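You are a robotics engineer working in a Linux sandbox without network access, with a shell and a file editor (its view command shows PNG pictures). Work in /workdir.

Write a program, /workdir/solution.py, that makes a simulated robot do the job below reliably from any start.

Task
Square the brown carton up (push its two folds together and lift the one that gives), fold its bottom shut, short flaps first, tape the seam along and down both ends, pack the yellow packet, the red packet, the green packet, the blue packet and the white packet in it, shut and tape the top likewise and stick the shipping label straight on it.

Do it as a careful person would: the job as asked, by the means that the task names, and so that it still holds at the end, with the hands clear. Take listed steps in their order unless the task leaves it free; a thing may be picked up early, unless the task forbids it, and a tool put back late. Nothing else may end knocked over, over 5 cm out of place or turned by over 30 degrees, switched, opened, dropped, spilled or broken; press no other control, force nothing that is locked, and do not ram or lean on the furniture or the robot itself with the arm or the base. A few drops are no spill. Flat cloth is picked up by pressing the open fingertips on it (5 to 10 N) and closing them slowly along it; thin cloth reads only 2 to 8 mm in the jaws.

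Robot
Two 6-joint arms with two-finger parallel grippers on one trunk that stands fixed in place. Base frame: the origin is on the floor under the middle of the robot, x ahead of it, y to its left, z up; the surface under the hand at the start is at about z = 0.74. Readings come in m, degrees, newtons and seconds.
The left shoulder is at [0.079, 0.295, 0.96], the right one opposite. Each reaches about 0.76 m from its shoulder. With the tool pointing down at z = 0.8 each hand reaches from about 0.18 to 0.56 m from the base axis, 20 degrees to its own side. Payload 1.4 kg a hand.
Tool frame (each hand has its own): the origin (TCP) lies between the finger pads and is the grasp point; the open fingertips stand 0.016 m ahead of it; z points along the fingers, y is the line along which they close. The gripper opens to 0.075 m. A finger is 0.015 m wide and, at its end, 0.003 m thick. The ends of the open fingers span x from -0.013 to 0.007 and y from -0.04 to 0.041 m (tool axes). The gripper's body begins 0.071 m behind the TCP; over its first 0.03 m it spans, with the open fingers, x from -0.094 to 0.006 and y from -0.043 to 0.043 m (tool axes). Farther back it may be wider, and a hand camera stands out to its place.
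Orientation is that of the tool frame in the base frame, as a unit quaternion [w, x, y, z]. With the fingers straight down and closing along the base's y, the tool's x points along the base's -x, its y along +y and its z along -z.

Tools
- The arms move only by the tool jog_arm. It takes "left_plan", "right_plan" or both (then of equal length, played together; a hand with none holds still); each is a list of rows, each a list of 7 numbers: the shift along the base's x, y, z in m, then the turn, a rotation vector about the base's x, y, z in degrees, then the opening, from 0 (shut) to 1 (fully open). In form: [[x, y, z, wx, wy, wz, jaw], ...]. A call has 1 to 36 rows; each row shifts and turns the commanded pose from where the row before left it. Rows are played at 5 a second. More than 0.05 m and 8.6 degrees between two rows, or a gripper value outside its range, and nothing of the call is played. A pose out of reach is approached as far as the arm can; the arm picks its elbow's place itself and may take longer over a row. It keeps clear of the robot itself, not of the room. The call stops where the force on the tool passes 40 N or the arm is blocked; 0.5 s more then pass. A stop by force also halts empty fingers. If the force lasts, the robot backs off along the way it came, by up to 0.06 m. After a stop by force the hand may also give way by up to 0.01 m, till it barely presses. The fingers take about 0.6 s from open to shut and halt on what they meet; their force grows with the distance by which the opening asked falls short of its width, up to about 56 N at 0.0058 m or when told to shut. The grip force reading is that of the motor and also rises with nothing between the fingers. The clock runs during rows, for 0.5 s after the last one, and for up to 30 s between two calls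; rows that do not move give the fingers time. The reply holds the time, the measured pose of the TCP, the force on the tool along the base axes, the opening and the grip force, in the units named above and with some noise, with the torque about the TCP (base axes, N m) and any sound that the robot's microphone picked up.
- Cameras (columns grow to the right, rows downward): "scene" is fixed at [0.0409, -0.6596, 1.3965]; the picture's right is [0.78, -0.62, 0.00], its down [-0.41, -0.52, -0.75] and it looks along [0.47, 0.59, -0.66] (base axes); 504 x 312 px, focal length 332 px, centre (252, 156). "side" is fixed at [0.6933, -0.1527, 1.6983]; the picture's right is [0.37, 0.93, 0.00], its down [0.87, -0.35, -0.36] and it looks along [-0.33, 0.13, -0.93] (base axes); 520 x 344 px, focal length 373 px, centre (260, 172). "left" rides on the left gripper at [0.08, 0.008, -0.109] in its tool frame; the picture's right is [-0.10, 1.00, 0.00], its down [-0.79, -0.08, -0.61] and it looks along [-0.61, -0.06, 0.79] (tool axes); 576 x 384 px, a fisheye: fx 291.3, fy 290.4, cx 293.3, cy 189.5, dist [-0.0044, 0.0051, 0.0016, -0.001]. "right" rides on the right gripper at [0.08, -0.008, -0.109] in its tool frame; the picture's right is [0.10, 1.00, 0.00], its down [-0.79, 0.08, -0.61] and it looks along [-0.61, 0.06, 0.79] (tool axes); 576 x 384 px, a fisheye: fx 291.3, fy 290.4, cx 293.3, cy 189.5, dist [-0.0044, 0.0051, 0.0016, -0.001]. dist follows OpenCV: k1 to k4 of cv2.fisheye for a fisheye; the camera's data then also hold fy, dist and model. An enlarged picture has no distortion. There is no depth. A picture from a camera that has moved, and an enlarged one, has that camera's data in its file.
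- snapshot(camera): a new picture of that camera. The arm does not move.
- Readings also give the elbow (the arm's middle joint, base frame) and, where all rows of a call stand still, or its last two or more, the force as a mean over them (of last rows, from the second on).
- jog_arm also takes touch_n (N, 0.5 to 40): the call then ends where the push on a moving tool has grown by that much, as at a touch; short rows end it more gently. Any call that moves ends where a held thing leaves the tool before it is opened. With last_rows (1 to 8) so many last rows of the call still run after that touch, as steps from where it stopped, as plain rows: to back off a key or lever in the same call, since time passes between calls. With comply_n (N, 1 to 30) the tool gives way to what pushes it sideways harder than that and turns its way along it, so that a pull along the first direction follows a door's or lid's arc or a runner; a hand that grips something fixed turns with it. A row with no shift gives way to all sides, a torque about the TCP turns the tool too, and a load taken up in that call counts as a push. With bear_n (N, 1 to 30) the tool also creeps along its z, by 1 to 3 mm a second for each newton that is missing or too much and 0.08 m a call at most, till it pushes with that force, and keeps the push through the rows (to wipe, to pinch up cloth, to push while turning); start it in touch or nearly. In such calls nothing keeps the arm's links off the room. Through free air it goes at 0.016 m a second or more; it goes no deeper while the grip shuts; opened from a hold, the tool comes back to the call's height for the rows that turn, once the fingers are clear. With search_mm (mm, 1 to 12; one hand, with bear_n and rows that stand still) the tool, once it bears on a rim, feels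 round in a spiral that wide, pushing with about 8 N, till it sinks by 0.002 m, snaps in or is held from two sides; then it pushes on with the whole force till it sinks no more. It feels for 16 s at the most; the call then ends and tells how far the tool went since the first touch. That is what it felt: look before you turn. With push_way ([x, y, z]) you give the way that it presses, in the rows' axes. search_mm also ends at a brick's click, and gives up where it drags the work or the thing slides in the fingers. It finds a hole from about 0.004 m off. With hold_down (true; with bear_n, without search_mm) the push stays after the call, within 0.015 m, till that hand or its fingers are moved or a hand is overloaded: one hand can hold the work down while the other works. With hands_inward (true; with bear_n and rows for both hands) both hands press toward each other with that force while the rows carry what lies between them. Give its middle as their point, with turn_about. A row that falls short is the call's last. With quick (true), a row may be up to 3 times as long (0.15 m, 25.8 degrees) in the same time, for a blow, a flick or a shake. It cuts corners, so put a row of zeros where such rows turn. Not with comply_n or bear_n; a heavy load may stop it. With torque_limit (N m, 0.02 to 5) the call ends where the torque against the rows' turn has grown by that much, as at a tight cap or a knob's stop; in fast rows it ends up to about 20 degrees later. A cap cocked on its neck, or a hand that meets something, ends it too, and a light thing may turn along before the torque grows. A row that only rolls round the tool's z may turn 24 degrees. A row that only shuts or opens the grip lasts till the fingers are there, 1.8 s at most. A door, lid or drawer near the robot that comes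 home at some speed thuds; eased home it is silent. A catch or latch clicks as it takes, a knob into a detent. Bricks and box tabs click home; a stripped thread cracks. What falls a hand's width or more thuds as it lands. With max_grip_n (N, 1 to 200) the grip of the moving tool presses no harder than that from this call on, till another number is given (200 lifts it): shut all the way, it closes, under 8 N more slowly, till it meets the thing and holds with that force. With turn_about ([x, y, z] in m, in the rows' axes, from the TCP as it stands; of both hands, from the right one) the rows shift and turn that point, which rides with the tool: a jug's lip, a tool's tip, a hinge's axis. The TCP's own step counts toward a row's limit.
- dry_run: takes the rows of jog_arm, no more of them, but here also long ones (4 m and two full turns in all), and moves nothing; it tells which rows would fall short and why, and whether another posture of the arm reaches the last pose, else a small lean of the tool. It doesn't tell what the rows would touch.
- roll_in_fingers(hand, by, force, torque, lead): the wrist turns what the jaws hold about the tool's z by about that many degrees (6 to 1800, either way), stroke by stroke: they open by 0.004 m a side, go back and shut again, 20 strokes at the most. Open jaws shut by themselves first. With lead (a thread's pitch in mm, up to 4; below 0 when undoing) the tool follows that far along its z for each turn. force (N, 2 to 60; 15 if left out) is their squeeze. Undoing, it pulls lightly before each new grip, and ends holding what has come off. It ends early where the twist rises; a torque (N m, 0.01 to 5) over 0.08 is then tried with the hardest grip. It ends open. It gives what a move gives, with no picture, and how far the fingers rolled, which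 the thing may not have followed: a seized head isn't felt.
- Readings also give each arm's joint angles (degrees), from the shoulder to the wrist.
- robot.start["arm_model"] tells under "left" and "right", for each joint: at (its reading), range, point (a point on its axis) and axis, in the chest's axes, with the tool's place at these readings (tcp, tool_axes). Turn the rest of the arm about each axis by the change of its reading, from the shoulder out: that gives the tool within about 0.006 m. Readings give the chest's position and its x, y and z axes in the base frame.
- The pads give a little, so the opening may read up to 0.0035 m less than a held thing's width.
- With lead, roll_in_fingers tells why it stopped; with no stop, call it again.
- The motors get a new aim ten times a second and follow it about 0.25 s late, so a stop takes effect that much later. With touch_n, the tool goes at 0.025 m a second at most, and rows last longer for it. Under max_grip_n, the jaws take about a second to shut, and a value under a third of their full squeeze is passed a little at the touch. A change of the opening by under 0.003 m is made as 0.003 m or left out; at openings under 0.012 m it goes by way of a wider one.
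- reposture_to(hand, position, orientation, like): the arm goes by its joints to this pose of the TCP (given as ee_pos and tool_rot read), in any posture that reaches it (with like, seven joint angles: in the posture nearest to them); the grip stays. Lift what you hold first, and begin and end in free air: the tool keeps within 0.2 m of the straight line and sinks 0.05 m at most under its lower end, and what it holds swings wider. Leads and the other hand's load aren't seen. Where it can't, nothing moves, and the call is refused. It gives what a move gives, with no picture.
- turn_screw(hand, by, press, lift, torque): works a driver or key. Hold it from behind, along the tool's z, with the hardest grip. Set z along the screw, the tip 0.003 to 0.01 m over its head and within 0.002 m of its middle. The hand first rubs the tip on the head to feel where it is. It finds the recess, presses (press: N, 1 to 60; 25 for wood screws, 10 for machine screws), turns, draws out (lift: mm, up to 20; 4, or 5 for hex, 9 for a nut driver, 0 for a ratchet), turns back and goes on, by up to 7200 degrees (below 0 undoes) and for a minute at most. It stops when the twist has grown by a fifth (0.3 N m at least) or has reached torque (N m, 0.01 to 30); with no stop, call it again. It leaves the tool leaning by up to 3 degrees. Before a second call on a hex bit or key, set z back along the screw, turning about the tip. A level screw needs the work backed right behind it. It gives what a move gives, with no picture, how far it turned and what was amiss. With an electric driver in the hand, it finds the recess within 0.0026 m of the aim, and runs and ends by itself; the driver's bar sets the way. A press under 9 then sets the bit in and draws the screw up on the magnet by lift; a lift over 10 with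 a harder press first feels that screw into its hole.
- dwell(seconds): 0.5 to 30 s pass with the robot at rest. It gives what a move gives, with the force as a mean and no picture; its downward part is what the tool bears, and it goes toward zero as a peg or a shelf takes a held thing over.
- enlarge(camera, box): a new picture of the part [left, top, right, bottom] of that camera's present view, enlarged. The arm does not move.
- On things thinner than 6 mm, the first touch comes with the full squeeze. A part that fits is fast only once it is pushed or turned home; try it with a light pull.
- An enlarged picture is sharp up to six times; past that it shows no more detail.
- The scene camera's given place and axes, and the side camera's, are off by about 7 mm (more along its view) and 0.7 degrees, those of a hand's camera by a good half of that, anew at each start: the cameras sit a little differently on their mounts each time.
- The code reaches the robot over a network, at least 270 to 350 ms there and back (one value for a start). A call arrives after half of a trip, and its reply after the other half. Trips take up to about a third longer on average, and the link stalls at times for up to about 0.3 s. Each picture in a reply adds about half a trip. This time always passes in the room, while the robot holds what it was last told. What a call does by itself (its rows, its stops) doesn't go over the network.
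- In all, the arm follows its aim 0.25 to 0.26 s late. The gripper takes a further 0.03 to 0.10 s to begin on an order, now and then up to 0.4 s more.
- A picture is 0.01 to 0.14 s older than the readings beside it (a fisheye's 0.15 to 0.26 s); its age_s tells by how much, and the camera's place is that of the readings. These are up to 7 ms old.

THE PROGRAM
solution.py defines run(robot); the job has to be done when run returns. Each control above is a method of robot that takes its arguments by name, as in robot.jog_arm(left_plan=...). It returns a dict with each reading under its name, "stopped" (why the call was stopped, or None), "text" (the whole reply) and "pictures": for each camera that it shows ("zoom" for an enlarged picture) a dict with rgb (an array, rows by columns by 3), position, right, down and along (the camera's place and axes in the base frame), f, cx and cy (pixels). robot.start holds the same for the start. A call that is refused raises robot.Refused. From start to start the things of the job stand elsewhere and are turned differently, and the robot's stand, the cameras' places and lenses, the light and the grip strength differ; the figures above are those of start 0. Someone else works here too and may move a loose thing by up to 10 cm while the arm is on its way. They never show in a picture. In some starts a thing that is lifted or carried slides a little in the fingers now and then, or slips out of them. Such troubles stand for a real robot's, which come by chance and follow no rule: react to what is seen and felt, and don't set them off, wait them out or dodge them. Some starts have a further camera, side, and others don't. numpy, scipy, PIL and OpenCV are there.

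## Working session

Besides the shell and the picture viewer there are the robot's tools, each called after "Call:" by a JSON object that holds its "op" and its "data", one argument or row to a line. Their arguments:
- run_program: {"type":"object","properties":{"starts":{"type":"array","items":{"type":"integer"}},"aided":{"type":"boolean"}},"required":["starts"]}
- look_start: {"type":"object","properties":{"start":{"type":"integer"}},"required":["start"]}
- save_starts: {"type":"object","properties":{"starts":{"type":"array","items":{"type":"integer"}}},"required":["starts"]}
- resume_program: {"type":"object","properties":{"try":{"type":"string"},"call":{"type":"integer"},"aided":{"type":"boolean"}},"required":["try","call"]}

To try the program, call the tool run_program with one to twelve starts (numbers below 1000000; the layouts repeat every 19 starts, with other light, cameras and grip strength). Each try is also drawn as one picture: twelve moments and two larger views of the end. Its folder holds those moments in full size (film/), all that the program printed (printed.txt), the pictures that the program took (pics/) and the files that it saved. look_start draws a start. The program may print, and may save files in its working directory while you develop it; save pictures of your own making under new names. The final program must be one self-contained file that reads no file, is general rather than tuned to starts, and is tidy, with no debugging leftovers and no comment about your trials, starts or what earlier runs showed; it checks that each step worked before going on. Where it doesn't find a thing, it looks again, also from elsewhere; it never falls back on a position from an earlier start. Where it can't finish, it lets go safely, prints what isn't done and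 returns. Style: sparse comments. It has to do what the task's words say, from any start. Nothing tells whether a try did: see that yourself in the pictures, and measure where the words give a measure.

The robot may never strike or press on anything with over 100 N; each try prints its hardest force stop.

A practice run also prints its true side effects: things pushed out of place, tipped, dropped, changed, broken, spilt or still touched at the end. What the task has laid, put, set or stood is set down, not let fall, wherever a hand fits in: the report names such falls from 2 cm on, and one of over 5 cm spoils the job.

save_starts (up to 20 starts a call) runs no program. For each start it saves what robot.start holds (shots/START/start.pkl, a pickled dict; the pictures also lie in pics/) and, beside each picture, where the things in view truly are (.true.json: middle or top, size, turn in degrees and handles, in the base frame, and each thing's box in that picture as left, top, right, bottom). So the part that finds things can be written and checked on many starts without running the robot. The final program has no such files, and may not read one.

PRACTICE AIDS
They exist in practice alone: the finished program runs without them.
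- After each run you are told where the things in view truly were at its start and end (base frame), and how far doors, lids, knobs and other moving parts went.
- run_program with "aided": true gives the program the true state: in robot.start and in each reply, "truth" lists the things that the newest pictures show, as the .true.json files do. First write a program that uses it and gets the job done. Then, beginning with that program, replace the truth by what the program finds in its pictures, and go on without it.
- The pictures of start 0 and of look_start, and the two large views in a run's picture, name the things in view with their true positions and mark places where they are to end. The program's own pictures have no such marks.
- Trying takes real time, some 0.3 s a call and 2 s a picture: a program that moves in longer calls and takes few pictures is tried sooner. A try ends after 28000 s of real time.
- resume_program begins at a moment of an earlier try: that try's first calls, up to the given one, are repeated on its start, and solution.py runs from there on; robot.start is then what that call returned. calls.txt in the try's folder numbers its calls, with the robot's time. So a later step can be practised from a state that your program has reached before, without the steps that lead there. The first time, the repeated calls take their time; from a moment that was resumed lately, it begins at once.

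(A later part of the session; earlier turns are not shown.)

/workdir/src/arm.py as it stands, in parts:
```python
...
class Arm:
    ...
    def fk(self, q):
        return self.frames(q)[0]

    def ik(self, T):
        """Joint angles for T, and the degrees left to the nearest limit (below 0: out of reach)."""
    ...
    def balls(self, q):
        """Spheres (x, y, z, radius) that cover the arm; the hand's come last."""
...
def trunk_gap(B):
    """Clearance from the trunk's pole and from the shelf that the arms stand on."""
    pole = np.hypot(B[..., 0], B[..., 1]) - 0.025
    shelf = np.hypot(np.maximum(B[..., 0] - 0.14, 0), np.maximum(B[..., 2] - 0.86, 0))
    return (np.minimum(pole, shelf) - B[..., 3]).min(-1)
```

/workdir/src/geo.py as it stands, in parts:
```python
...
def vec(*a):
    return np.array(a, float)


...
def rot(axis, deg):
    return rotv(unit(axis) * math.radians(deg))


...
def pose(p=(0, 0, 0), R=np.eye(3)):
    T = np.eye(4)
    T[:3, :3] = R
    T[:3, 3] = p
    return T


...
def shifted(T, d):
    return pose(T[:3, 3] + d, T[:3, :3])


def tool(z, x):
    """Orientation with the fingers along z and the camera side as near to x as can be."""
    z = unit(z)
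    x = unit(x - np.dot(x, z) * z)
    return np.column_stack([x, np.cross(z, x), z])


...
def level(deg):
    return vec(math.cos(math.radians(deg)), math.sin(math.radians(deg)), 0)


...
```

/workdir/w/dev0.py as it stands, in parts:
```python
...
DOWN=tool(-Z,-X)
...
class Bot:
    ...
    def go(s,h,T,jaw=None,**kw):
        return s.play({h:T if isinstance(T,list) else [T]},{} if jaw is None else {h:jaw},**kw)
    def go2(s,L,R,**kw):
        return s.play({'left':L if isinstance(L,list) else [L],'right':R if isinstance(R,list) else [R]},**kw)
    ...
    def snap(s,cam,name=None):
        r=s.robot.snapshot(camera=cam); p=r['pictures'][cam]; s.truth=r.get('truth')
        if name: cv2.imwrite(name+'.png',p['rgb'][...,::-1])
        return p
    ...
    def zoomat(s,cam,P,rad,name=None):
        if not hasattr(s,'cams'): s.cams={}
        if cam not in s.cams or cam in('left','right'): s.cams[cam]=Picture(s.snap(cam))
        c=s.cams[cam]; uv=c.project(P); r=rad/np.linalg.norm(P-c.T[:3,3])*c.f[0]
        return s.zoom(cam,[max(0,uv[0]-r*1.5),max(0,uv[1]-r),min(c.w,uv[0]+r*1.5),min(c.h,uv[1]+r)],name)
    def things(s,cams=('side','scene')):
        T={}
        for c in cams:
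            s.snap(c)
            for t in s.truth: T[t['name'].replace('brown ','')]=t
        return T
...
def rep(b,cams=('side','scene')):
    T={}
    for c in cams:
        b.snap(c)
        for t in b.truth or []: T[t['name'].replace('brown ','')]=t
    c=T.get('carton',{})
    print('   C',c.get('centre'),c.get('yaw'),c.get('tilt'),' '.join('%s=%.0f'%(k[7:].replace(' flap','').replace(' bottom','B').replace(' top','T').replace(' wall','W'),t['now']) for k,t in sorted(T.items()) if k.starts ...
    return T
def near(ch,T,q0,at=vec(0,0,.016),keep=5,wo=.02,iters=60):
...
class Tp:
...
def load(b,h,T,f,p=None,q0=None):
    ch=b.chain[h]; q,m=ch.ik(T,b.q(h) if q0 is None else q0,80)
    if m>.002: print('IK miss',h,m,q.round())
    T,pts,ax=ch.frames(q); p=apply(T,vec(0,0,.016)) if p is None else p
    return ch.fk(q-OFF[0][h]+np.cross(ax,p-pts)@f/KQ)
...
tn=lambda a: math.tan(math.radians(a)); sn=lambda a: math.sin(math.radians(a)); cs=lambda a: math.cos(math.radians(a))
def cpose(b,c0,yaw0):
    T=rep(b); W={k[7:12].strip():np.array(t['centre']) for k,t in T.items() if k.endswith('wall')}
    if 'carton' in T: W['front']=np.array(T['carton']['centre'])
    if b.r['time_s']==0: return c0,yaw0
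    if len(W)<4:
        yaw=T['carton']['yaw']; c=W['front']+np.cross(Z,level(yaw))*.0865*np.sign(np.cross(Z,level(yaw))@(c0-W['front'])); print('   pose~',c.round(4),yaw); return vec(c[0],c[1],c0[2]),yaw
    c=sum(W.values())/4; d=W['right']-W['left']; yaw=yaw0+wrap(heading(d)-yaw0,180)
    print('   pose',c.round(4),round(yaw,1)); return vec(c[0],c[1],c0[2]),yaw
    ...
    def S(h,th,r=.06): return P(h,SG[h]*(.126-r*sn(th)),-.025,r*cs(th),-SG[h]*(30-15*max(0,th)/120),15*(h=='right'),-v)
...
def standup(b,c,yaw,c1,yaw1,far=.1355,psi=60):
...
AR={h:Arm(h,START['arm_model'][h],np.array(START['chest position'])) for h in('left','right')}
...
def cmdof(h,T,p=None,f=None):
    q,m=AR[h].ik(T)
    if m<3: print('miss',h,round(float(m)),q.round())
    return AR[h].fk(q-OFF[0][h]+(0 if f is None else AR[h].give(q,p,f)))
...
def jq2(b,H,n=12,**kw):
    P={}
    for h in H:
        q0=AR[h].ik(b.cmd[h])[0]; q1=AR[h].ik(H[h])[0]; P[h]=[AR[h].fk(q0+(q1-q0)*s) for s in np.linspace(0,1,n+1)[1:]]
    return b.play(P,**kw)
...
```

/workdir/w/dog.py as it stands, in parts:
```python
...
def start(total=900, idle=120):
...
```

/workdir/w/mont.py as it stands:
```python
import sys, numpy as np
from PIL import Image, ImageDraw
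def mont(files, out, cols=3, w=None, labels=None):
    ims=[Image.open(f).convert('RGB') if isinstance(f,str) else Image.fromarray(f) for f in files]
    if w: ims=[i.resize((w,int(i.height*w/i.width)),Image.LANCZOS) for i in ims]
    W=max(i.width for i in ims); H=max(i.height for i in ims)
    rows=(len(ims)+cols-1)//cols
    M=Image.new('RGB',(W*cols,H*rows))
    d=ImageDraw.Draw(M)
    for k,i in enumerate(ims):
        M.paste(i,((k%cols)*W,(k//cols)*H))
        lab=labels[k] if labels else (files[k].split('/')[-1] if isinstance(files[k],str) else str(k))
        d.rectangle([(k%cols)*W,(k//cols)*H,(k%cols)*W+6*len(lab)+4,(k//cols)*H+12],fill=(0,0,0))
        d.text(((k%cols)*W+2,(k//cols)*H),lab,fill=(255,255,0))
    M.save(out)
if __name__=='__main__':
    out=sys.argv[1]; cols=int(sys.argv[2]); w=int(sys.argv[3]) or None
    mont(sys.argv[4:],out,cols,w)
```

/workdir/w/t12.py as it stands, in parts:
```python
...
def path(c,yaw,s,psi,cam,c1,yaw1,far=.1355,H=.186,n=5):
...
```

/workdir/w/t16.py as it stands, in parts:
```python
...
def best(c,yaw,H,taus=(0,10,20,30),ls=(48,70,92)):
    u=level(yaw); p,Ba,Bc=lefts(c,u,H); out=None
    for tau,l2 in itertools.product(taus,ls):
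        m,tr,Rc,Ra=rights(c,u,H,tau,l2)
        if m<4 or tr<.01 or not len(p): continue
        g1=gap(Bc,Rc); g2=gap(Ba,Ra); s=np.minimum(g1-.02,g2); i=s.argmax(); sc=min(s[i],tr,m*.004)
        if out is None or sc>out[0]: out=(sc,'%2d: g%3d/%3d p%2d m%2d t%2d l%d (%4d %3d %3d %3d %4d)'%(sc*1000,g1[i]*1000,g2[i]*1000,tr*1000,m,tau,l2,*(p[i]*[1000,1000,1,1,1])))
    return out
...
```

```bash
cd /workdir; cat w/fake0.py; cat w/lay.py; cat w/dog.py 2>/dev/null || find / -name dog.py -not -path '*/site-packages/*' | head
```

```text
from dev0 import *
class Refused(Exception): pass
class Fake:
    Refused=Refused
    def __init__(s,n=0):
        s.start=pickle.load(open(f'/workdir/shots/{n}/start.pkl','rb')); s.n=n
        s.ch={h:Chain(s.start['arm_model'][h],vec(0,0,.96)) for h in('left','right')}
        s.q={h:s.ch[h].at.copy() for h in s.ch}; s.c={h:s.ch[h].fk(s.q[h]) for h in s.ch}; s.t=0; s.j={h:1 for h in s.ch}
    def rep(s,txt=''):
        r=dict(stopped=None,text=txt,time_s=s.t,pictures={})
        for h in s.ch:
            T=s.ch[h].fk(s.q[h]); x,y,z,w=Rotation.from_matrix(T[:3,:3]).as_quat()
            r[h+'_ee_pos']=list(T[:3,3]); r[h+'_tool_rot']=[w,x,y,z]; r[h+'_ft_force']=[0,0,0]; r[h+'_opening']=s.j[h]*.075; r[h+'_finger_force']=0; r[h+'_mean force']=[0,0,0]; r[h+'_wrist_torque']=[0,0,0]
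            r[h+'_joint angles']=list(np.insert(s.q[h],2,0))
        return r
    def jog_arm(s,left_plan=None,right_plan=None,**kw):
        P={h:p for h,p in(('left',left_plan),('right',right_plan)) if p}
        for i in range(len(list(P.values())[0])):
            s.t+=.2
            for h,p in P.items():
                r=np.array(p[i]); assert np.linalg.norm(r[:3])<=.05 and np.linalg.norm(r[3:6])<=8.6 or kw.get('quick') or np.linalg.norm(r[3:6])<=24
                s.c[h]=pose(s.c[h][:3,3]+r[:3],rotv(np.radians(r[3:6]))@s.c[h][:3,:3]); s.j[h]=r[6]
                s.q[h],m=s.ch[h].ik(s.c[h],s.q[h])
                if m>.003:
                    s.c[h]=s.ch[h].fk(s.q[h]); return s.rep(f'{h} hand out of reach: row {i+1} miss {m:.3f} q {s.q[h].round()}')
        s.t+=.8
        return s.rep()
    def dry_run(s,**kw): return dict(text="row 5: x")
    def dwell(s,seconds): s.t+=seconds; return s.rep()
    def snapshot(s,camera): return dict(pictures={camera:s.start['pictures'][camera]},truth=json.load(open(f'/workdir/shots/{s.n}/pics/000_{camera}.true.json'))['things'])
    def enlarge(s,camera,box): return dict(pictures={'zoom':s.start['pictures'][camera]})
    def reposture_to(s,hand,position,orientation,like=None):
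        w,x,y,z=orientation; s.c[hand]=pose(position,Rotation.from_quat([x,y,z,w]).as_matrix())
        s.q[hand],m=s.ch[hand].ik(s.c[hand],s.ch[hand].at if like is None else np.array(like)[Chain.USED],100); print('repost miss',m); return s.rep()
if __name__=='__main__':
    import os; sys.path.insert(0,'/workdir'); os.makedirs('/tmp/fk',exist_ok=True); os.chdir('/tmp/fk')
    import solution; solution.run(Fake(int(sys.argv[1]) if len(sys.argv)>1 else 0))
from dev0 import *
from mont import mont
def truth(n):
    T={}
    for c in ('side','scene','left','right'):
        try:
            for t in json.load(open(f'/workdir/shots/{n}/pics/000_{c}.true.json'))['things']: T[t['name']]=t
        except FileNotFoundError: pass
    return T
if __name__=='__main__':
  ims=[]; s=.0032
  for n in range(19):
    S=pickle.load(open(f'../shots/{n}/start.pkl','rb')); T=truth(n)
    cam='side' if 'side' in S['pictures'] else 'scene'; pic=Picture(S['pictures'][cam])
    A,B=np.meshgrid(np.arange(.85,0,-s),np.arange(.5,-.7,-s),indexing='ij'); P=np.stack([A,B,A*0+.745],-1)
    uv=pic.project(P).astype(np.float32); im=cv2.remap(pic.rgb,uv[...,0],uv[...,1],cv2.INTER_LINEAR)
    px=lambda p:(int((.5-p[1])/s),int((.85-p[0])/s))
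    def rect(c,yaw,a,b,col):
        u=level(yaw); v=np.cross(Z,u); cv2.polylines(im,[np.array([px(np.array(c)+u*a*i/2+v*b*j/2) for i,j in((1,1),(1,-1),(-1,-1),(-1,1))])],True,col,1)
    for k,t in T.items():
        if k=='brown carton': rect(np.array(t['centre'])+level(t['yaw'])*.085,t['yaw'],.41,.27,(0,255,255))
        elif 'packet' in k or 'feeder' in k or 'gun' in k: rect(t['centre'],t['yaw'],*t['size'][:2],(255,0,255))
    for y in(-.3,0,.3): cv2.circle(im,px((.06,y)),4,(0,255,0),-1); cv2.circle(im,px((.4,y)),2,(0,255,0),-1)
    ims.append(im)
  mont(ims,'a.png',5)
import threading, time, os, sys, faulthandler
last=[time.time()]
def pet(): last[0]=time.time()
def start(total=900, idle=120):
    t0=time.time(); pet()
    faulthandler.dump_traceback_later(total+30, exit=True)
    def watch():
        while True:
            time.sleep(2)
            if time.time()-t0>total or time.time()-last[0]>idle:
                print('WATCHDOG',time.time()-t0,time.time()-last[0],flush=True); faulthandler.dump_traceback(file=sys.__stderr__); os._exit(3)
    threading.Thread(target=watch,daemon=True).start()
class Petted:
    def __init__(s,robot): s.__dict__['_r']=robot
    def __getattr__(s,n):
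        a=getattr(s._r,n)
        if n in('start','Refused'): return a
        def f(**kw):
            pet(); r=a(**kw); pet(); return r
        return f
```

View /workdir/start0/pics/000_side.png

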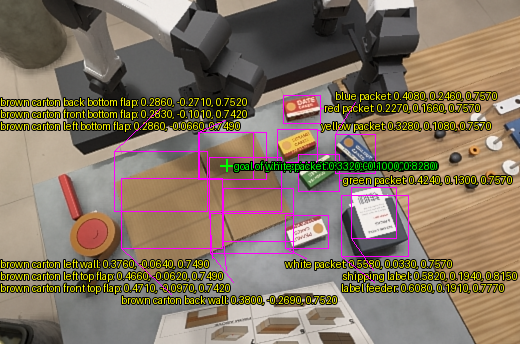

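View /workdir/start0/pics/000_scene.png

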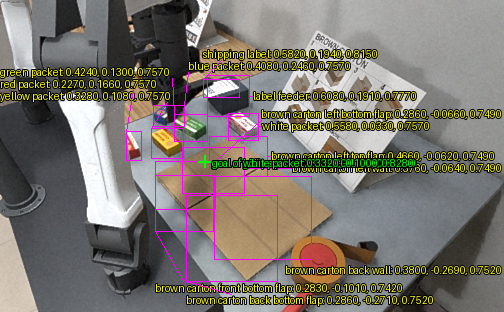

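```bash
cd /workdir
cat >> w/dev0.py <<'E'

def pgrip(e,beta,h=.008):
    # packet frame; e: TCP along +X (camera side); beta>0: fingers point toward -X
    return pose(vec(e,0,h),tool(-Z-X*tn(beta),X))
def pickp(b,h,G,force=8):
    C=lambda T:cmdof(h,T)
    jq2(b,{h:C(shifted(G,Z*.10))},jaw={h:.98},show=False); b.go(h,C(shifted(G,Z*.04)),show=False); b.go(h,C(G),step=.012,hold=1)
    b.go(h,b.cmd[h],0,hold=7,max_grip_n=force)
    b.go(h,C(shifted(G,Z*.07)),step=.02)
def relay(b,name,spot,syaw):
    T=b.things(('side','scene'))[name+' packet']; p=np.array(T['centre']); best=None
    for k in(0,180):
      for k2 in(0,180):
        for beta in(0,-15,15,-30,30):
            g=pgrip(0,beta); G=pose(p,rot(Z,T['yaw']+k))@g; D=pose(spot,rot(Z,syaw+k2))@g
            q,m=AR['left'].ik(np.array([G,shifted(G,Z*.1),D,shifted(D,Z*.1)])); sc=min(m.min(),15,1000*trunk_gap(AR['left'].balls(q)[:,2:]).min())-abs(beta)*.1
            if best is None or sc>best[0]: best=(sc,G,D)
    sc,G,D=best; print(name,'relay score',sc); C=lambda T:cmdof('left',T)
    pickp(b,'left',G); jq2(b,{'left':C(shifted(D,Z*.07))},show=False); b.go('left',C(shifted(D,Z*.002)),step=.012,hold=1)
    b.go('left',b.cmd['left'],.98,hold=3,show=False); b.go('left',C(shifted(D,Z*.1)),show=False)
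    jq2(b,{'left':pose(vec(.3,.3,.95),DOWN)},show=False)
def pack(b,c,yaw,name,a,w,beta,e,layer=0,force=8,tag=None):
    u=level(yaw); v=np.cross(Z,u); T=b.things(('side','scene'))[name+' packet']; p=np.array(T['centre']); best=None; h='right'
    g=pgrip(e,beta)
    for k in(0,180):
        G=pose(p,rot(Z,T['yaw']+k))@g; q,m=AR[h].ik(G); sc=min(m,1000*trunk_gap(AR[h].balls(q)[2:]))
        if best is None or sc>best[0]: best=(sc,G)
    G=best[1]; print(name,'score',best[0])
    C=lambda T:cmdof(h,T)
    jq2(b,{h:C(shifted(G,Z*.21))},jaw={h:.98},show=False); pickp(b,h,G,force)
    b.go(h,C(shifted(G,Z*.21)),step=.03)
    sg=np.sign(w); Pk=pose(vec(c[0],c[1],.747+.017+.034*layer)+u*a+v*w,rot(u,sg*8)@rot(Z,yaw+180))
    D=shifted(Pk@g,Z*(.005 if w else .002)); E=shifted(D,-v*w*.5)
    jq2(b,{h:C(pose(vec(*E[:2,3],.975),D[:3,:3]))},n=16)
    b.go(h,[C(shifted(E,Z*.07)),C(shifted(D,Z*.04))],step=.02); b.go(h,[C(D)],step=.01,hold=1); rep(b)
    if tag: b.zoomat('side',c,.2,tag); b.snap(h,tag+'h')
    b.go(h,b.cmd[h],.78,hold=3,show=False)
    b.go(h,[C(shifted(D,Z*.04)),C(shifted(E,Z*.07)),C(pose(vec(*E[:2,3],.96),D[:3,:3]))],step=.025,show=False)
    T=b.things(('side',h)).get(name+' packet')
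    if T: d=np.array(T['centre'])-c; print('   placed',round(d@u,3),round(d@v,3),T['centre'][2],T['yaw'],T['tilt'])
    jq2(b,{h:pose(vec(.3,-.42,.98),DOWN)},show=False)
E
cat > solution.py <<'E'
import sys; sys.path.insert(0,'/workdir/w')
from dev0 import *
def run(robot):
    sys.stdout=open('log.txt','w',buffering=1)
    b=Bot(robot,1500,'058_start0')
    b.go2(shifted(b.cmd['left'],vec(-.08,.08,.02)),shifted(b.cmd['right'],vec(-.08,-.08,0)),show=False)
    standup(b,vec(.468,-.171,.74),-73,vec(.385,-.18,0),-42,far=.054)
    c,yaw=cpose(b,vec(.385,-.18,.841),-42)
    b.go('left',shifted(b.cmd['left'],-level(yaw)*.1+Z*.04),show=False); print('=====')
    for i,(name,a,w,beta,e,l) in enumerate((('yellow',.053,.031,15,.026,0),('red',.053,-.031,15,.026,0),('green',-.053,.031,-15,-.018,0),('blue',-.053,-.031,-15,-.018,0),('white',0,0,0,0,1))):
        relay(b,name,vec(.26,.0,.757),48); c,yaw=cpose(b,c,yaw)
        pack(b,c,yaw,name,a,w,beta,e,l,tag='b%d'%i)
    b.zoomat('side',c,.2,'b5'); c,yaw=cpose(b,c,yaw)
E
cd w; timeout 200 python3 fake0.py 0; grep -i "miss\|reach\|score" /tmp/fk/log.txt | head -30
```

```text
yellow relay score 15.0
yellow score 50.64238472086116
miss right 1 [ 24.  38.  54.  87. 107. 114.]
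red relay score 15.0
red score 29.16413070877641
miss right -27 [ 23.  56.  21. 115. 101. 112.]
   >> ['right hand out of reach: row 9 miss 0.004 q [57. 49. 35. 88. 92. 19.]']
miss right -19 [ 23.  51.  35. 107. 101. 112.]
   >> ['right hand out of reach: row 7 miss 0.030 q [ 24.  47.  52.  88. 102. 109.]']
green relay score 15.0
green score -1.2885194436893954
miss right -24 [ 40.  64.  14.  95.  77. 119.]
   >> ['right hand out of reach: row 16 miss 0.004 q [20. 45. 41. 88. 82. 70.]']
miss right -1 [ 40.  58.  48.  67.  77. 119.]
miss right -1 [ 40.  61.  56.  56.  77. 119.]
miss right -1 [ 40.  65.  58.  50.  77. 119.]
miss right -1 [ 40.  60.  53.  61.  77. 119.]
miss right -24 [ 40.  64.  14.  95.  77. 119.]
   >> ['right hand out of reach: row 5 miss 0.023 q [ 41.  61.  19.  88.  78. 117.]']
blue relay score 15.0
blue score -22.529110001253343
miss right -84 [  63.   66.   14.   89.  100. -141.]
   >> ['right hand out of reach: row 29 miss 0.006 q [  47.   54.   31.   85.   99. -118.]']
miss right -39 [  63.   77.   14.   78.  100. -141.]
   >> ['right hand out of reach: row 1 miss 0.008 q [  49.   56.   30.   85.   99. -118.]']
miss right -26 [  63.   83.   14.   72.  100. -141.]
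   >> ['right hand out of reach: row 1 miss 0.009 q [  51.   54.   36.   79.   99. -118.]']
miss right -23 [  63.   87.   14.   68.  100. -141.]
   >> ['right hand out of reach: row 1 miss 0.004 q [  51.   54.   39.   77.   99. -118.]']
miss right -32 [  63.   80.   14.   75.  100. -141.]
```

```bash
cd /workdir; python3 - <<'E'
s=open('w/dev0.py').read()
s=s.replace("""p=np.array(T['centre']); best=None; h='right'
""","""p=np.array(T['centre']); best=None; h='right'
    if hasattr(b.robot._r,'ch'): p=vec(.26,0,.757); T=dict(yaw=48); c=vec(.385,-.18,.841); yaw=-42; u=level(yaw); v=np.cross(Z,u)
""")
open('w/dev0.py','w').write(s)
E
cd w; timeout 200 python3 fake0.py 0; grep -i "miss\|reach\|score" /tmp/fk/log.txt | head -30
```

```text
yellow relay score 15.0
yellow score 9.882459507260952
red relay score 15.0
red score 9.882459507260952
green relay score 15.0
green score 20.577864405857625
miss right -30 [ 54.  63.  14. 118.  88.   6.]
   >> ['right hand out of reach: row 8 miss 0.011 q [  3.  26.  69.  88.  90. -14.]']
miss right -30 [ 54.  63.  14. 118.  88.   6.]
   >> ['right hand out of reach: row 2 miss 0.003 q [55. 52. 54. 88. 90.  3.]']
blue relay score 15.0
blue score 20.577864405857625
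miss right -30 [ 54.  63.  14. 118.  88.   6.]
   >> ['right hand out of reach: row 8 miss 0.011 q [  3.  26.  69.  88.  90. -14.]']
miss right -30 [ 54.  63.  14. 118.  88.   6.]
   >> ['right hand out of reach: row 2 miss 0.003 q [55. 52. 54. 88. 90.  3.]']
miss right -4 [14. 28. 75. 92. 82. 56.]
   >> ['right hand out of reach: row 3 miss 0.003 q [47. 48. 58. 88. 88. 13.]']
miss right 0 [14. 28. 78. 88. 82. 56.]
white relay score 8.106291302324012
white score 47.679840115445174
```

```bash
cd /workdir; python3 - <<'E'
s=open('w/dev0.py').read()
s=s.replace("""    jq2(b,{h:C(shifted(G,Z*.21))},jaw={h:.98},show=False); pickp(b,h,G,force)
    b.go(h,C(shifted(G,Z*.21)),step=.03)""","""    S=lambda T:C(b.chain[h].fk(near(b.chain[h],T,np.clip(AR[h].ik(T)[0],AR[h].lo+8,AR[h].hi-8),at=vec(0,0,0),keep=7)[0]))
    jq2(b,{h:S(shifted(G,Z*.21))},jaw={h:.98},show=False); pickp(b,h,G,force)
    b.go(h,S(shifted(G,Z*.21)),step=.03)""")
s=s.replace("""    jq2(b,{h:C(pose(vec(*E[:2,3],.975),D[:3,:3]))},n=16)
    b.go(h,[C(shifted(E,Z*.07)),""","""    jq2(b,{h:S(pose(vec(*E[:2,3],.975),D[:3,:3]))},n=16)
    b.go(h,[S(shifted(E,Z*.14)),S(shifted(E,Z*.07)),""")
s=s.replace("C(shifted(E,Z*.07)),C(pose(vec(*E[:2,3],.96),D[:3,:3]))]","S(shifted(E,Z*.07)),S(shifted(E,Z*.14)),S(pose(vec(*E[:2,3],.96),D[:3,:3]))]")
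open('w/dev0.py','w').write(s)
E
cd w; timeout 200 python3 fake0.py 0; grep -i "miss\|reach\|score" /tmp/fk/log.txt | head -30
```

```text
yellow relay score 15.0
yellow score 9.882459507260952
red relay score 15.0
red score 9.882459507260952
green relay score 15.0
green score 20.577864405857625
blue relay score 15.0
blue score 20.577864405857625
white relay score 8.106291302324012
white score 47.679840115445174
```

Call:
{"op": "resume_program", "data": {
  "try": "058_start0",
  "call": 291,
  "aided": true
}}

```text
start 0: the program ran to its end; ended at 878 s after 197 calls; force stops 4, the hardest at 50 N; side effects: ct green was dropped, not set down; green packet was let fall 22 cm into its place; picture: runs/059_start0/film.png
truly, at the start (base frame, m): brown carton middle [0.377, -0.099, 0.742], turned -89.0 degrees; yellow packet middle [0.328, 0.108, 0.757], turned 93.0 degrees; brown carton inside top [0.332, -0.1, 0.828], turned -89.0 degrees; red packet middle [0.227, 0.166, 0.757], turned 83.0 degrees; green packet middle [0.424, 0.13, 0.757], turned -78.0 degrees; blue packet middle [0.408, 0.246, 0.757], turned 23.0 degrees; white packet middle [0.558, 0.033, 0.757], turned -92.0 degrees; shipping label middle [0.582, 0.194, 0.815], turned -97.0 degrees; brown carton left bottom flap middle [0.286, -0.066, 0.749], turned to 0.0 degrees (shut 90.0, open 0.0); brown carton front bottom flap middle [0.283, -0.101, 0.742], turned to 0.0 degrees (shut 90.0, open 0.0); brown carton left wall middle [0.376, -0.064, 0.749], turned to 2.0 degrees (shut 90.0, open 0.0); brown carton back bottom flap middle [0.286, -0.271, 0.752], turned to 0.0 degrees (shut 90.0, open 0.0); brown carton left top flap middle [0.466, -0.062, 0.749], turned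 to 0.0 degrees (shut 90.0, open 0.0); label feeder middle [0.608, 0.191, 0.777], turned -97.0 degrees; brown carton front top flap middle [0.471, -0.097, 0.742], turned to 0.0 degrees (shut 90.0, open 0.0); brown carton back wall middle [0.38, -0.269, 0.752], turned to 178.0 degrees (shut 90.0, open 0.0)
truly, at the end (base frame, m): brown carton middle [0.288, -0.306, 0.793], turned 7.0 degrees; yellow packet middle [0.364, -0.443, 0.764], turned 7.0 degrees; brown carton inside top [0.299, -0.392, 0.748], turned 7.0 degrees; red packet middle [0.237, 0.09, 0.757], turned 88.0 degrees; green packet middle [0.235, -0.455, 0.764], turned -172.0 degrees; blue packet middle [0.333, -0.19, 0.757], turned 137.0 degrees; white packet middle [0.558, 0.033, 0.757], turned -92.0 degrees; shipping label middle [0.582, 0.194, 0.815], turned -97.0 degrees; brown carton back top flap middle [0.31, -0.477, 0.886], turned to 1.3 degrees (shut 90.0, open 0.0); brown carton front top flap middle [0.29, -0.32, 0.884], turned to 19.1 degrees (shut 90.0, open 0.0); brown carton left top flap middle [0.179, -0.407, 0.882], turned to 1.2 degrees (shut 90.0, open 0.0); brown carton right top flap middle [0.42, -0.377, 0.882], turned to -0.3 degrees (shut 90.0, open 0.0); brown carton back wall middle [0.311, -0.478, 0.792], turned to 90.3 degrees (shut 90.0, open 0.0); brown carton left wall middle [0.178, -0.407, 0.793], turned to 89.7 degrees (shut 90.0, open 0.0); brown carton right wall middle [0.42, -0.377, 0.793], turned to 89.7 degrees (shut 90.0, open 0.0); brown carton back bottom flap middle [0.305, -0.435, 0.742], turned to 89.9 degrees (shut 90.0, open 0.0)
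truly, parts that move: brown carton left bottom flap turns from 90 (shut) to 0 (open) degrees: 0 at the start, 0 to 89.9 on the way, 89.7 at the end; brown carton front bottom flap turns from 90 (shut) to 0 (open) degrees: 0 at the start, 0 to 90.2 on the way, 89.9 at the end; brown carton left wall turns from 90 (shut) to 0 (open) degrees: 2 at the start, 2 to 89.7 on the way, 89.7 at the end; brown carton back bottom flap turns from 90 (shut) to 0 (open) degrees: 0 at the start, 0 to 90.2 on the way, 89.9 at the end; brown carton left top flap turns from 90 (shut) to 0 (open) degrees: 0 at the start, 0 to 1.5 on the way, 1.2 at the end; brown carton front top flap turns from 90 (shut) to 0 (open) degrees: 0 at the start, -7.1 to 38.5 on the way, 19.1 at the end; brown carton back wall turns from 90 (shut) to 0 (open) degrees: 178 at the start, 90.3 to 178 on the way, 90.3 at the end; brown carton right wall turns from 90 (shut) to 0 (open) degrees: 89.7 at the start, 89.7 to 89.7 on the way, 89.7 at the end
```

```bash
cd /workdir; d=$(./last); echo $d; cut -c1-200 $d/log.txt | grep -v "^t[0-9]" | head -70; cd $d; python3 ../../w/mont.py /workdir/w/a.png 3 520 b0.png b0h.png b1.png b2.png b2h.png b3.png b4.png b4h.png b5.png
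```

```text
/workdir/runs/059_start0
   C [0.468, -0.171, 0.915] -73.0 180 backW=90 frontB=90 leftB=90 leftW=90
   C [0.498, -0.163, 0.897] -65.0 131 backB=90 backW=90 frontB=90 leftB=90 leftW=90
   C [0.448, -0.113, 0.793] -42.0 90 backW=90 frontB=90 frontT=2 leftB=90 leftW=90
   C [0.448, -0.113, 0.792] -42.0 90 frontB=90 leftB=90 leftW=90
   pose~ [ 0.3901 -0.1773  0.792 ] -42.0
=====
yellow relay score 15.0
   >> ["left hand out of reach, approached as far as the arm can: row 3 (row 3: the arm would meet the robot's body; short by 0.007 m and 0.0 degrees)"]
   C [0.448, -0.113, 0.792] -42.0 90 backW=90 rightW=90
   pose~ [ 0.3901 -0.1773  0.792 ] -42.0
yellow score 9.882459507260952
   >> ["right hand out of reach, approached as far as the arm can: row 4 (row 4: the arm would meet the robot's body; short by 0.006 m and 0.0 degrees)"]
   C [0.448, -0.113, 0.792] -42.0 90 backB=90 backW=90 frontB=90 leftB=90 rightB=90 rightW=90
   placed 0.055 0.032 0.764 -44.0 0
red relay score 15.0
   >> ["left hand out of reach, approached as far as the arm can: row 2 (row 2: the arm would meet the robot's body; short by 0.011 m and 0.0 degrees)"]
   >> ["left hand out of reach, approached as far as the arm can: row 1 (row 1: the arm would meet the robot's body; short by 0.011 m and 0.0 degrees)"]
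   C [0.453, -0.115, 0.792] -43.0 90 backB=90 backW=90 rightB=90 rightW=90
   pose~ [ 0.394  -0.1783  0.792 ] -43.0
red score 9.882459507260952
   >> ["right hand out of reach, approached as far as the arm can: row 4 (row 4: the arm would meet the robot's body; short by 0.009 m and 0.0 degrees)"]
   C [0.453, -0.115, 0.792] -43.0 90 backB=90 backW=90 frontB=90 leftB=90 rightB=90 rightW=90
   placed -0.269 0.119 0.757 83.0 0
green relay score 15.0
   >> ["left hand out of reach, approached as far as the arm can: row 3 (row 3: the arm would meet the robot's body; short by 0.008 m and 0.0 degrees)"]
   C [0.4, -0.132, 0.792] -25.0 90 backB=90 backW=90 rightW=90
   pose~ [ 0.3634 -0.2104  0.792 ] -25.0
green score 20.577864405857625
STOP stopped in row 6 (right hand): the held thing left the tool; the commanded pose is now the measured one
STOP stopped in row 9 (right hand): the force on the tool passed its limit at 45 N (the readings are from after the stop); the commanded pose is now the measured one
   >> ['the right wrist leant on something, up to 15 N']
   C [0.395, -0.131, 0.786] -17.0 64 backW=90 frontB=90 frontT=35 leftB=90 leftW=90
STOP stopped in row 5 (right hand): the force on the tool passed its limit at 43 N (the readings are from after the stop); the commanded pose is now the measured one
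   >> ['the right wrist leant on something, up to 10 N']
   placed -0.068 0.044 0.92 154.0 57
blue relay score 15.0
   >> ["left hand out of reach, approached as far as the arm can: row 4 (row 4: the arm would meet the robot's body; short by 0.004 m and 0.0 degrees)"]
   C [0.284, -0.309, 0.852] 10.0 112 backW=90 frontB=90 frontT=28 leftW=90 rightW=90
   pose [ 0.2988 -0.3888  0.82  ] 9.9
blue score 20.577864405857625
   C [0.289, -0.305, 0.793] 7.0 90 backB=90 frontB=90 frontT=19 leftB=90 leftW=90 rightB=90 rightW=90
   placed -0.032 -0.042 0.757 137.0 0
white relay score 8.106291302324012
STOP stopped in row 2 (left hand): the force on the tool passed its limit at 40 N (the readings are from after the stop); the commanded pose is now the measured one
STOP stopped in row 6 (left hand): the force on the tool passed its limit at 50 N (the readings are from after the stop); the commanded pose is now the measured one
   C [0.288, -0.306, 0.793] 7.0 90 backB=90 backW=90 frontT=19 leftW=90 rightW=90
   pose [ 0.2992 -0.392   0.7928] 7.1
white score 47.679840115445174
   C [0.288, -0.306, 0.793] 7.0 90 backB=90 frontB=90 frontT=19 leftB=90 leftW=90 rightB=90 rightW=90
   placed -0.014 0.274 0.757 -92.0 0
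   C [0.288, -0.306, 0.793] 7.0 90 backB=90 backW=90 frontT=19 leftW=90 rightW=90
   pose [ 0.2992 -0.392   0.7928] 7.1
```

View /workdir/w/a.png

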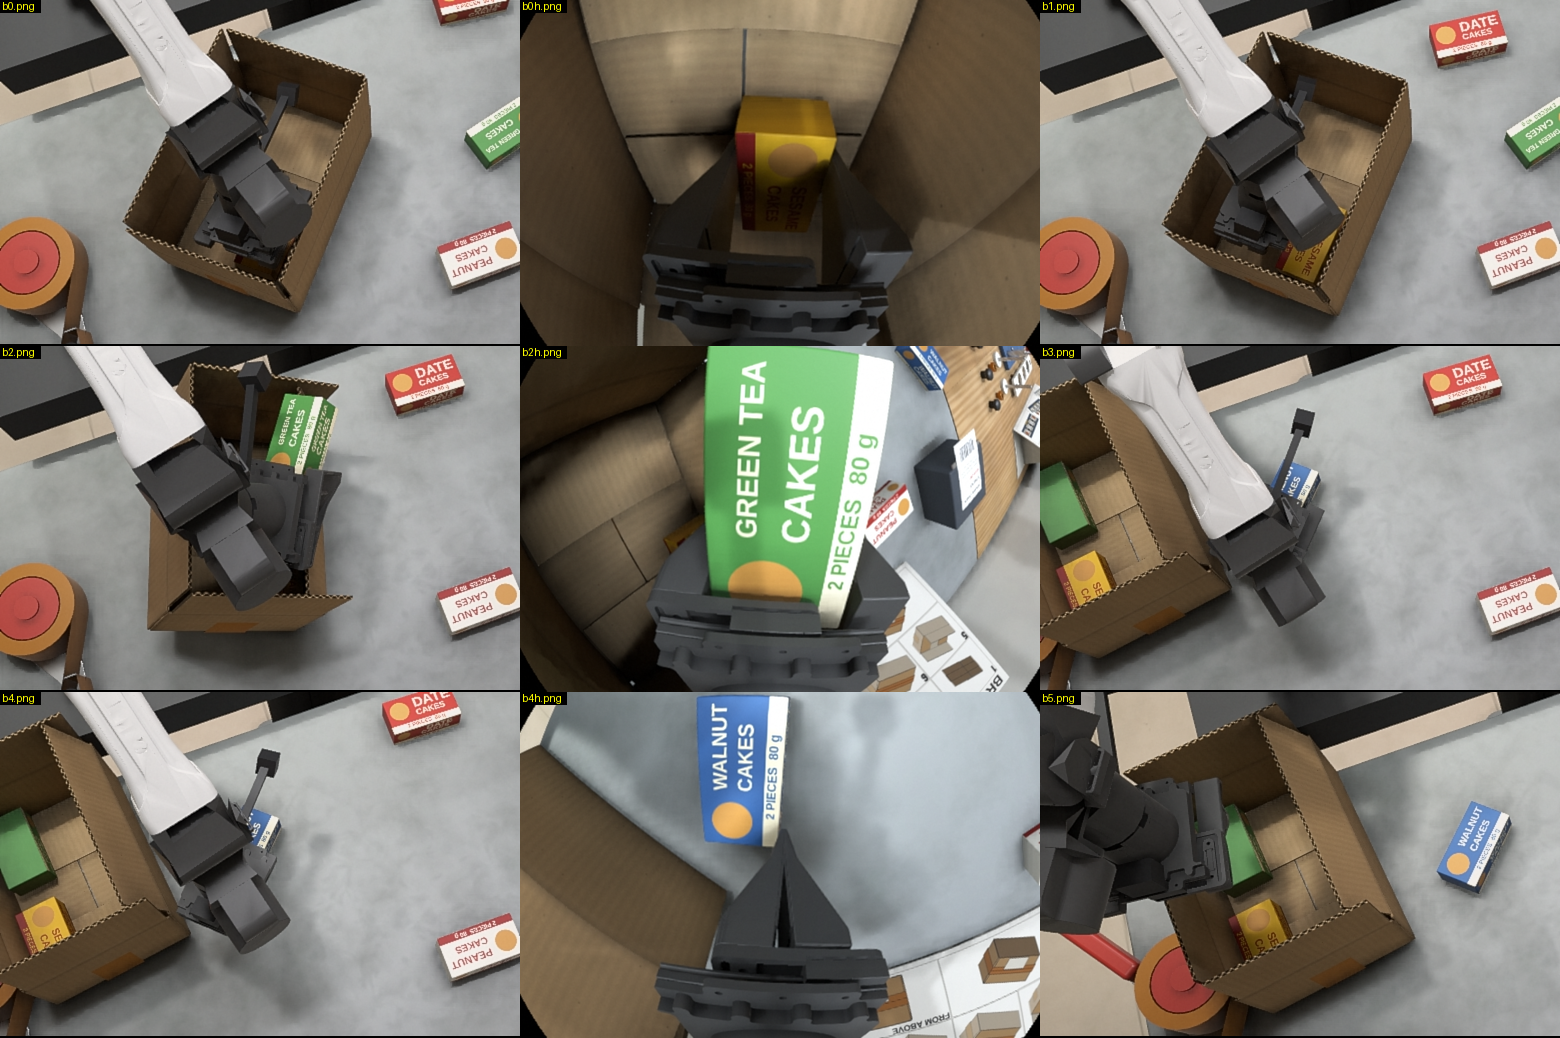

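```bash
cd /workdir
cd w; python3 - <<'E'
import pickle,cv2,numpy as np
from mont import mont
ims=[];
for n in range(19):
    S=pickle.load(open(f'../shots/{n}/start.pkl','rb'))
    print(n,list(S['pictures']),np.round(S['pictures']['scene']['position'],2),round(S['pictures']['scene']['f']))
    ims.append(S['pictures']['scene']['rgb'])
mont(ims,'a.png',4)
E
cat mont.py
```

```text
0 ['scene', 'right', 'left', 'side'] [ 0.04 -0.66  1.4 ] 332
1 ['scene', 'right', 'left', 'side'] [ 0.05 -0.65  1.43] 362
2 ['scene', 'right', 'left', 'side'] [0.02 0.57 1.9 ] 429
3 ['scene', 'right', 'left', 'side'] [-0.12 -1.06  1.5 ] 429
4 ['scene', 'right', 'left', 'side'] [ 1.02 -0.17  1.57] 324
5 ['scene', 'right', 'left', 'side'] [0.3  0.63 1.6 ] 429
6 ['scene', 'right', 'left', 'side'] [ 0.16 -0.78  1.44] 347
7 ['scene', 'right', 'left', 'side'] [ 0.69 -0.65  1.46] 318
8 ['scene', 'right', 'left', 'side'] [ 0.65 -0.48  1.59] 324
9 ['scene', 'right', 'left', 'side'] [ 0.68 -0.43  1.64] 342
10 ['scene', 'right', 'left', 'side'] [ 0.19 -0.69  1.42] 320
11 ['scene', 'right', 'left', 'side'] [0.92 0.46 1.44] 363
12 ['scene', 'right', 'left', 'side'] [ 0.27 -0.59  1.62] 307
13 ['scene', 'right', 'left', 'side'] [-0.01 -0.68  1.39] 333
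14 ['scene', 'right', 'left', 'side'] [ 0.21 -0.8   1.45] 400
15 ['scene', 'right', 'left', 'side'] [ 0.07 -0.86  1.47] 375
16 ['scene', 'right', 'left', 'side'] [ 0.13 -1.05  1.75] 429
17 ['scene', 'right', 'left', 'side'] [ 0.11 -0.69  1.35] 340
18 ['scene', 'right', 'left', 'side'] [-0.   -0.71  1.46] 381
import sys, numpy as np
from PIL import Image, ImageDraw
def mont(files, out, cols=3, w=None, labels=None):
    ims=[Image.open(f).convert('RGB') if isinstance(f,str) else Image.fromarray(f) for f in files]
    if w: ims=[i.resize((w,int(i.height*w/i.width)),Image.LANCZOS) for i in ims]
    W=max(i.width for i in ims); H=max(i.height for i in ims)
    rows=(len(ims)+cols-1)//cols
    M=Image.new('RGB',(W*cols,H*rows))
    d=ImageDraw.Draw(M)
    for k,i in enumerate(ims):
        M.paste(i,((k%cols)*W,(k//cols)*H))
        lab=labels[k] if labels else (files[k].split('/')[-1] if isinstance(files[k],str) else str(k))
        d.rectangle([(k%cols)*W,(k//cols)*H,(k%cols)*W+6*len(lab)+4,(k//cols)*H+12],fill=(0,0,0))
        d.text(((k%cols)*W+2,(k//cols)*H),lab,fill=(255,255,0))
    M.save(out)
if __name__=='__main__':
    out=sys.argv[1]; cols=int(sys.argv[2]); w=int(sys.argv[3]) or None
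    mont(sys.argv[4:],out,cols,w)
```

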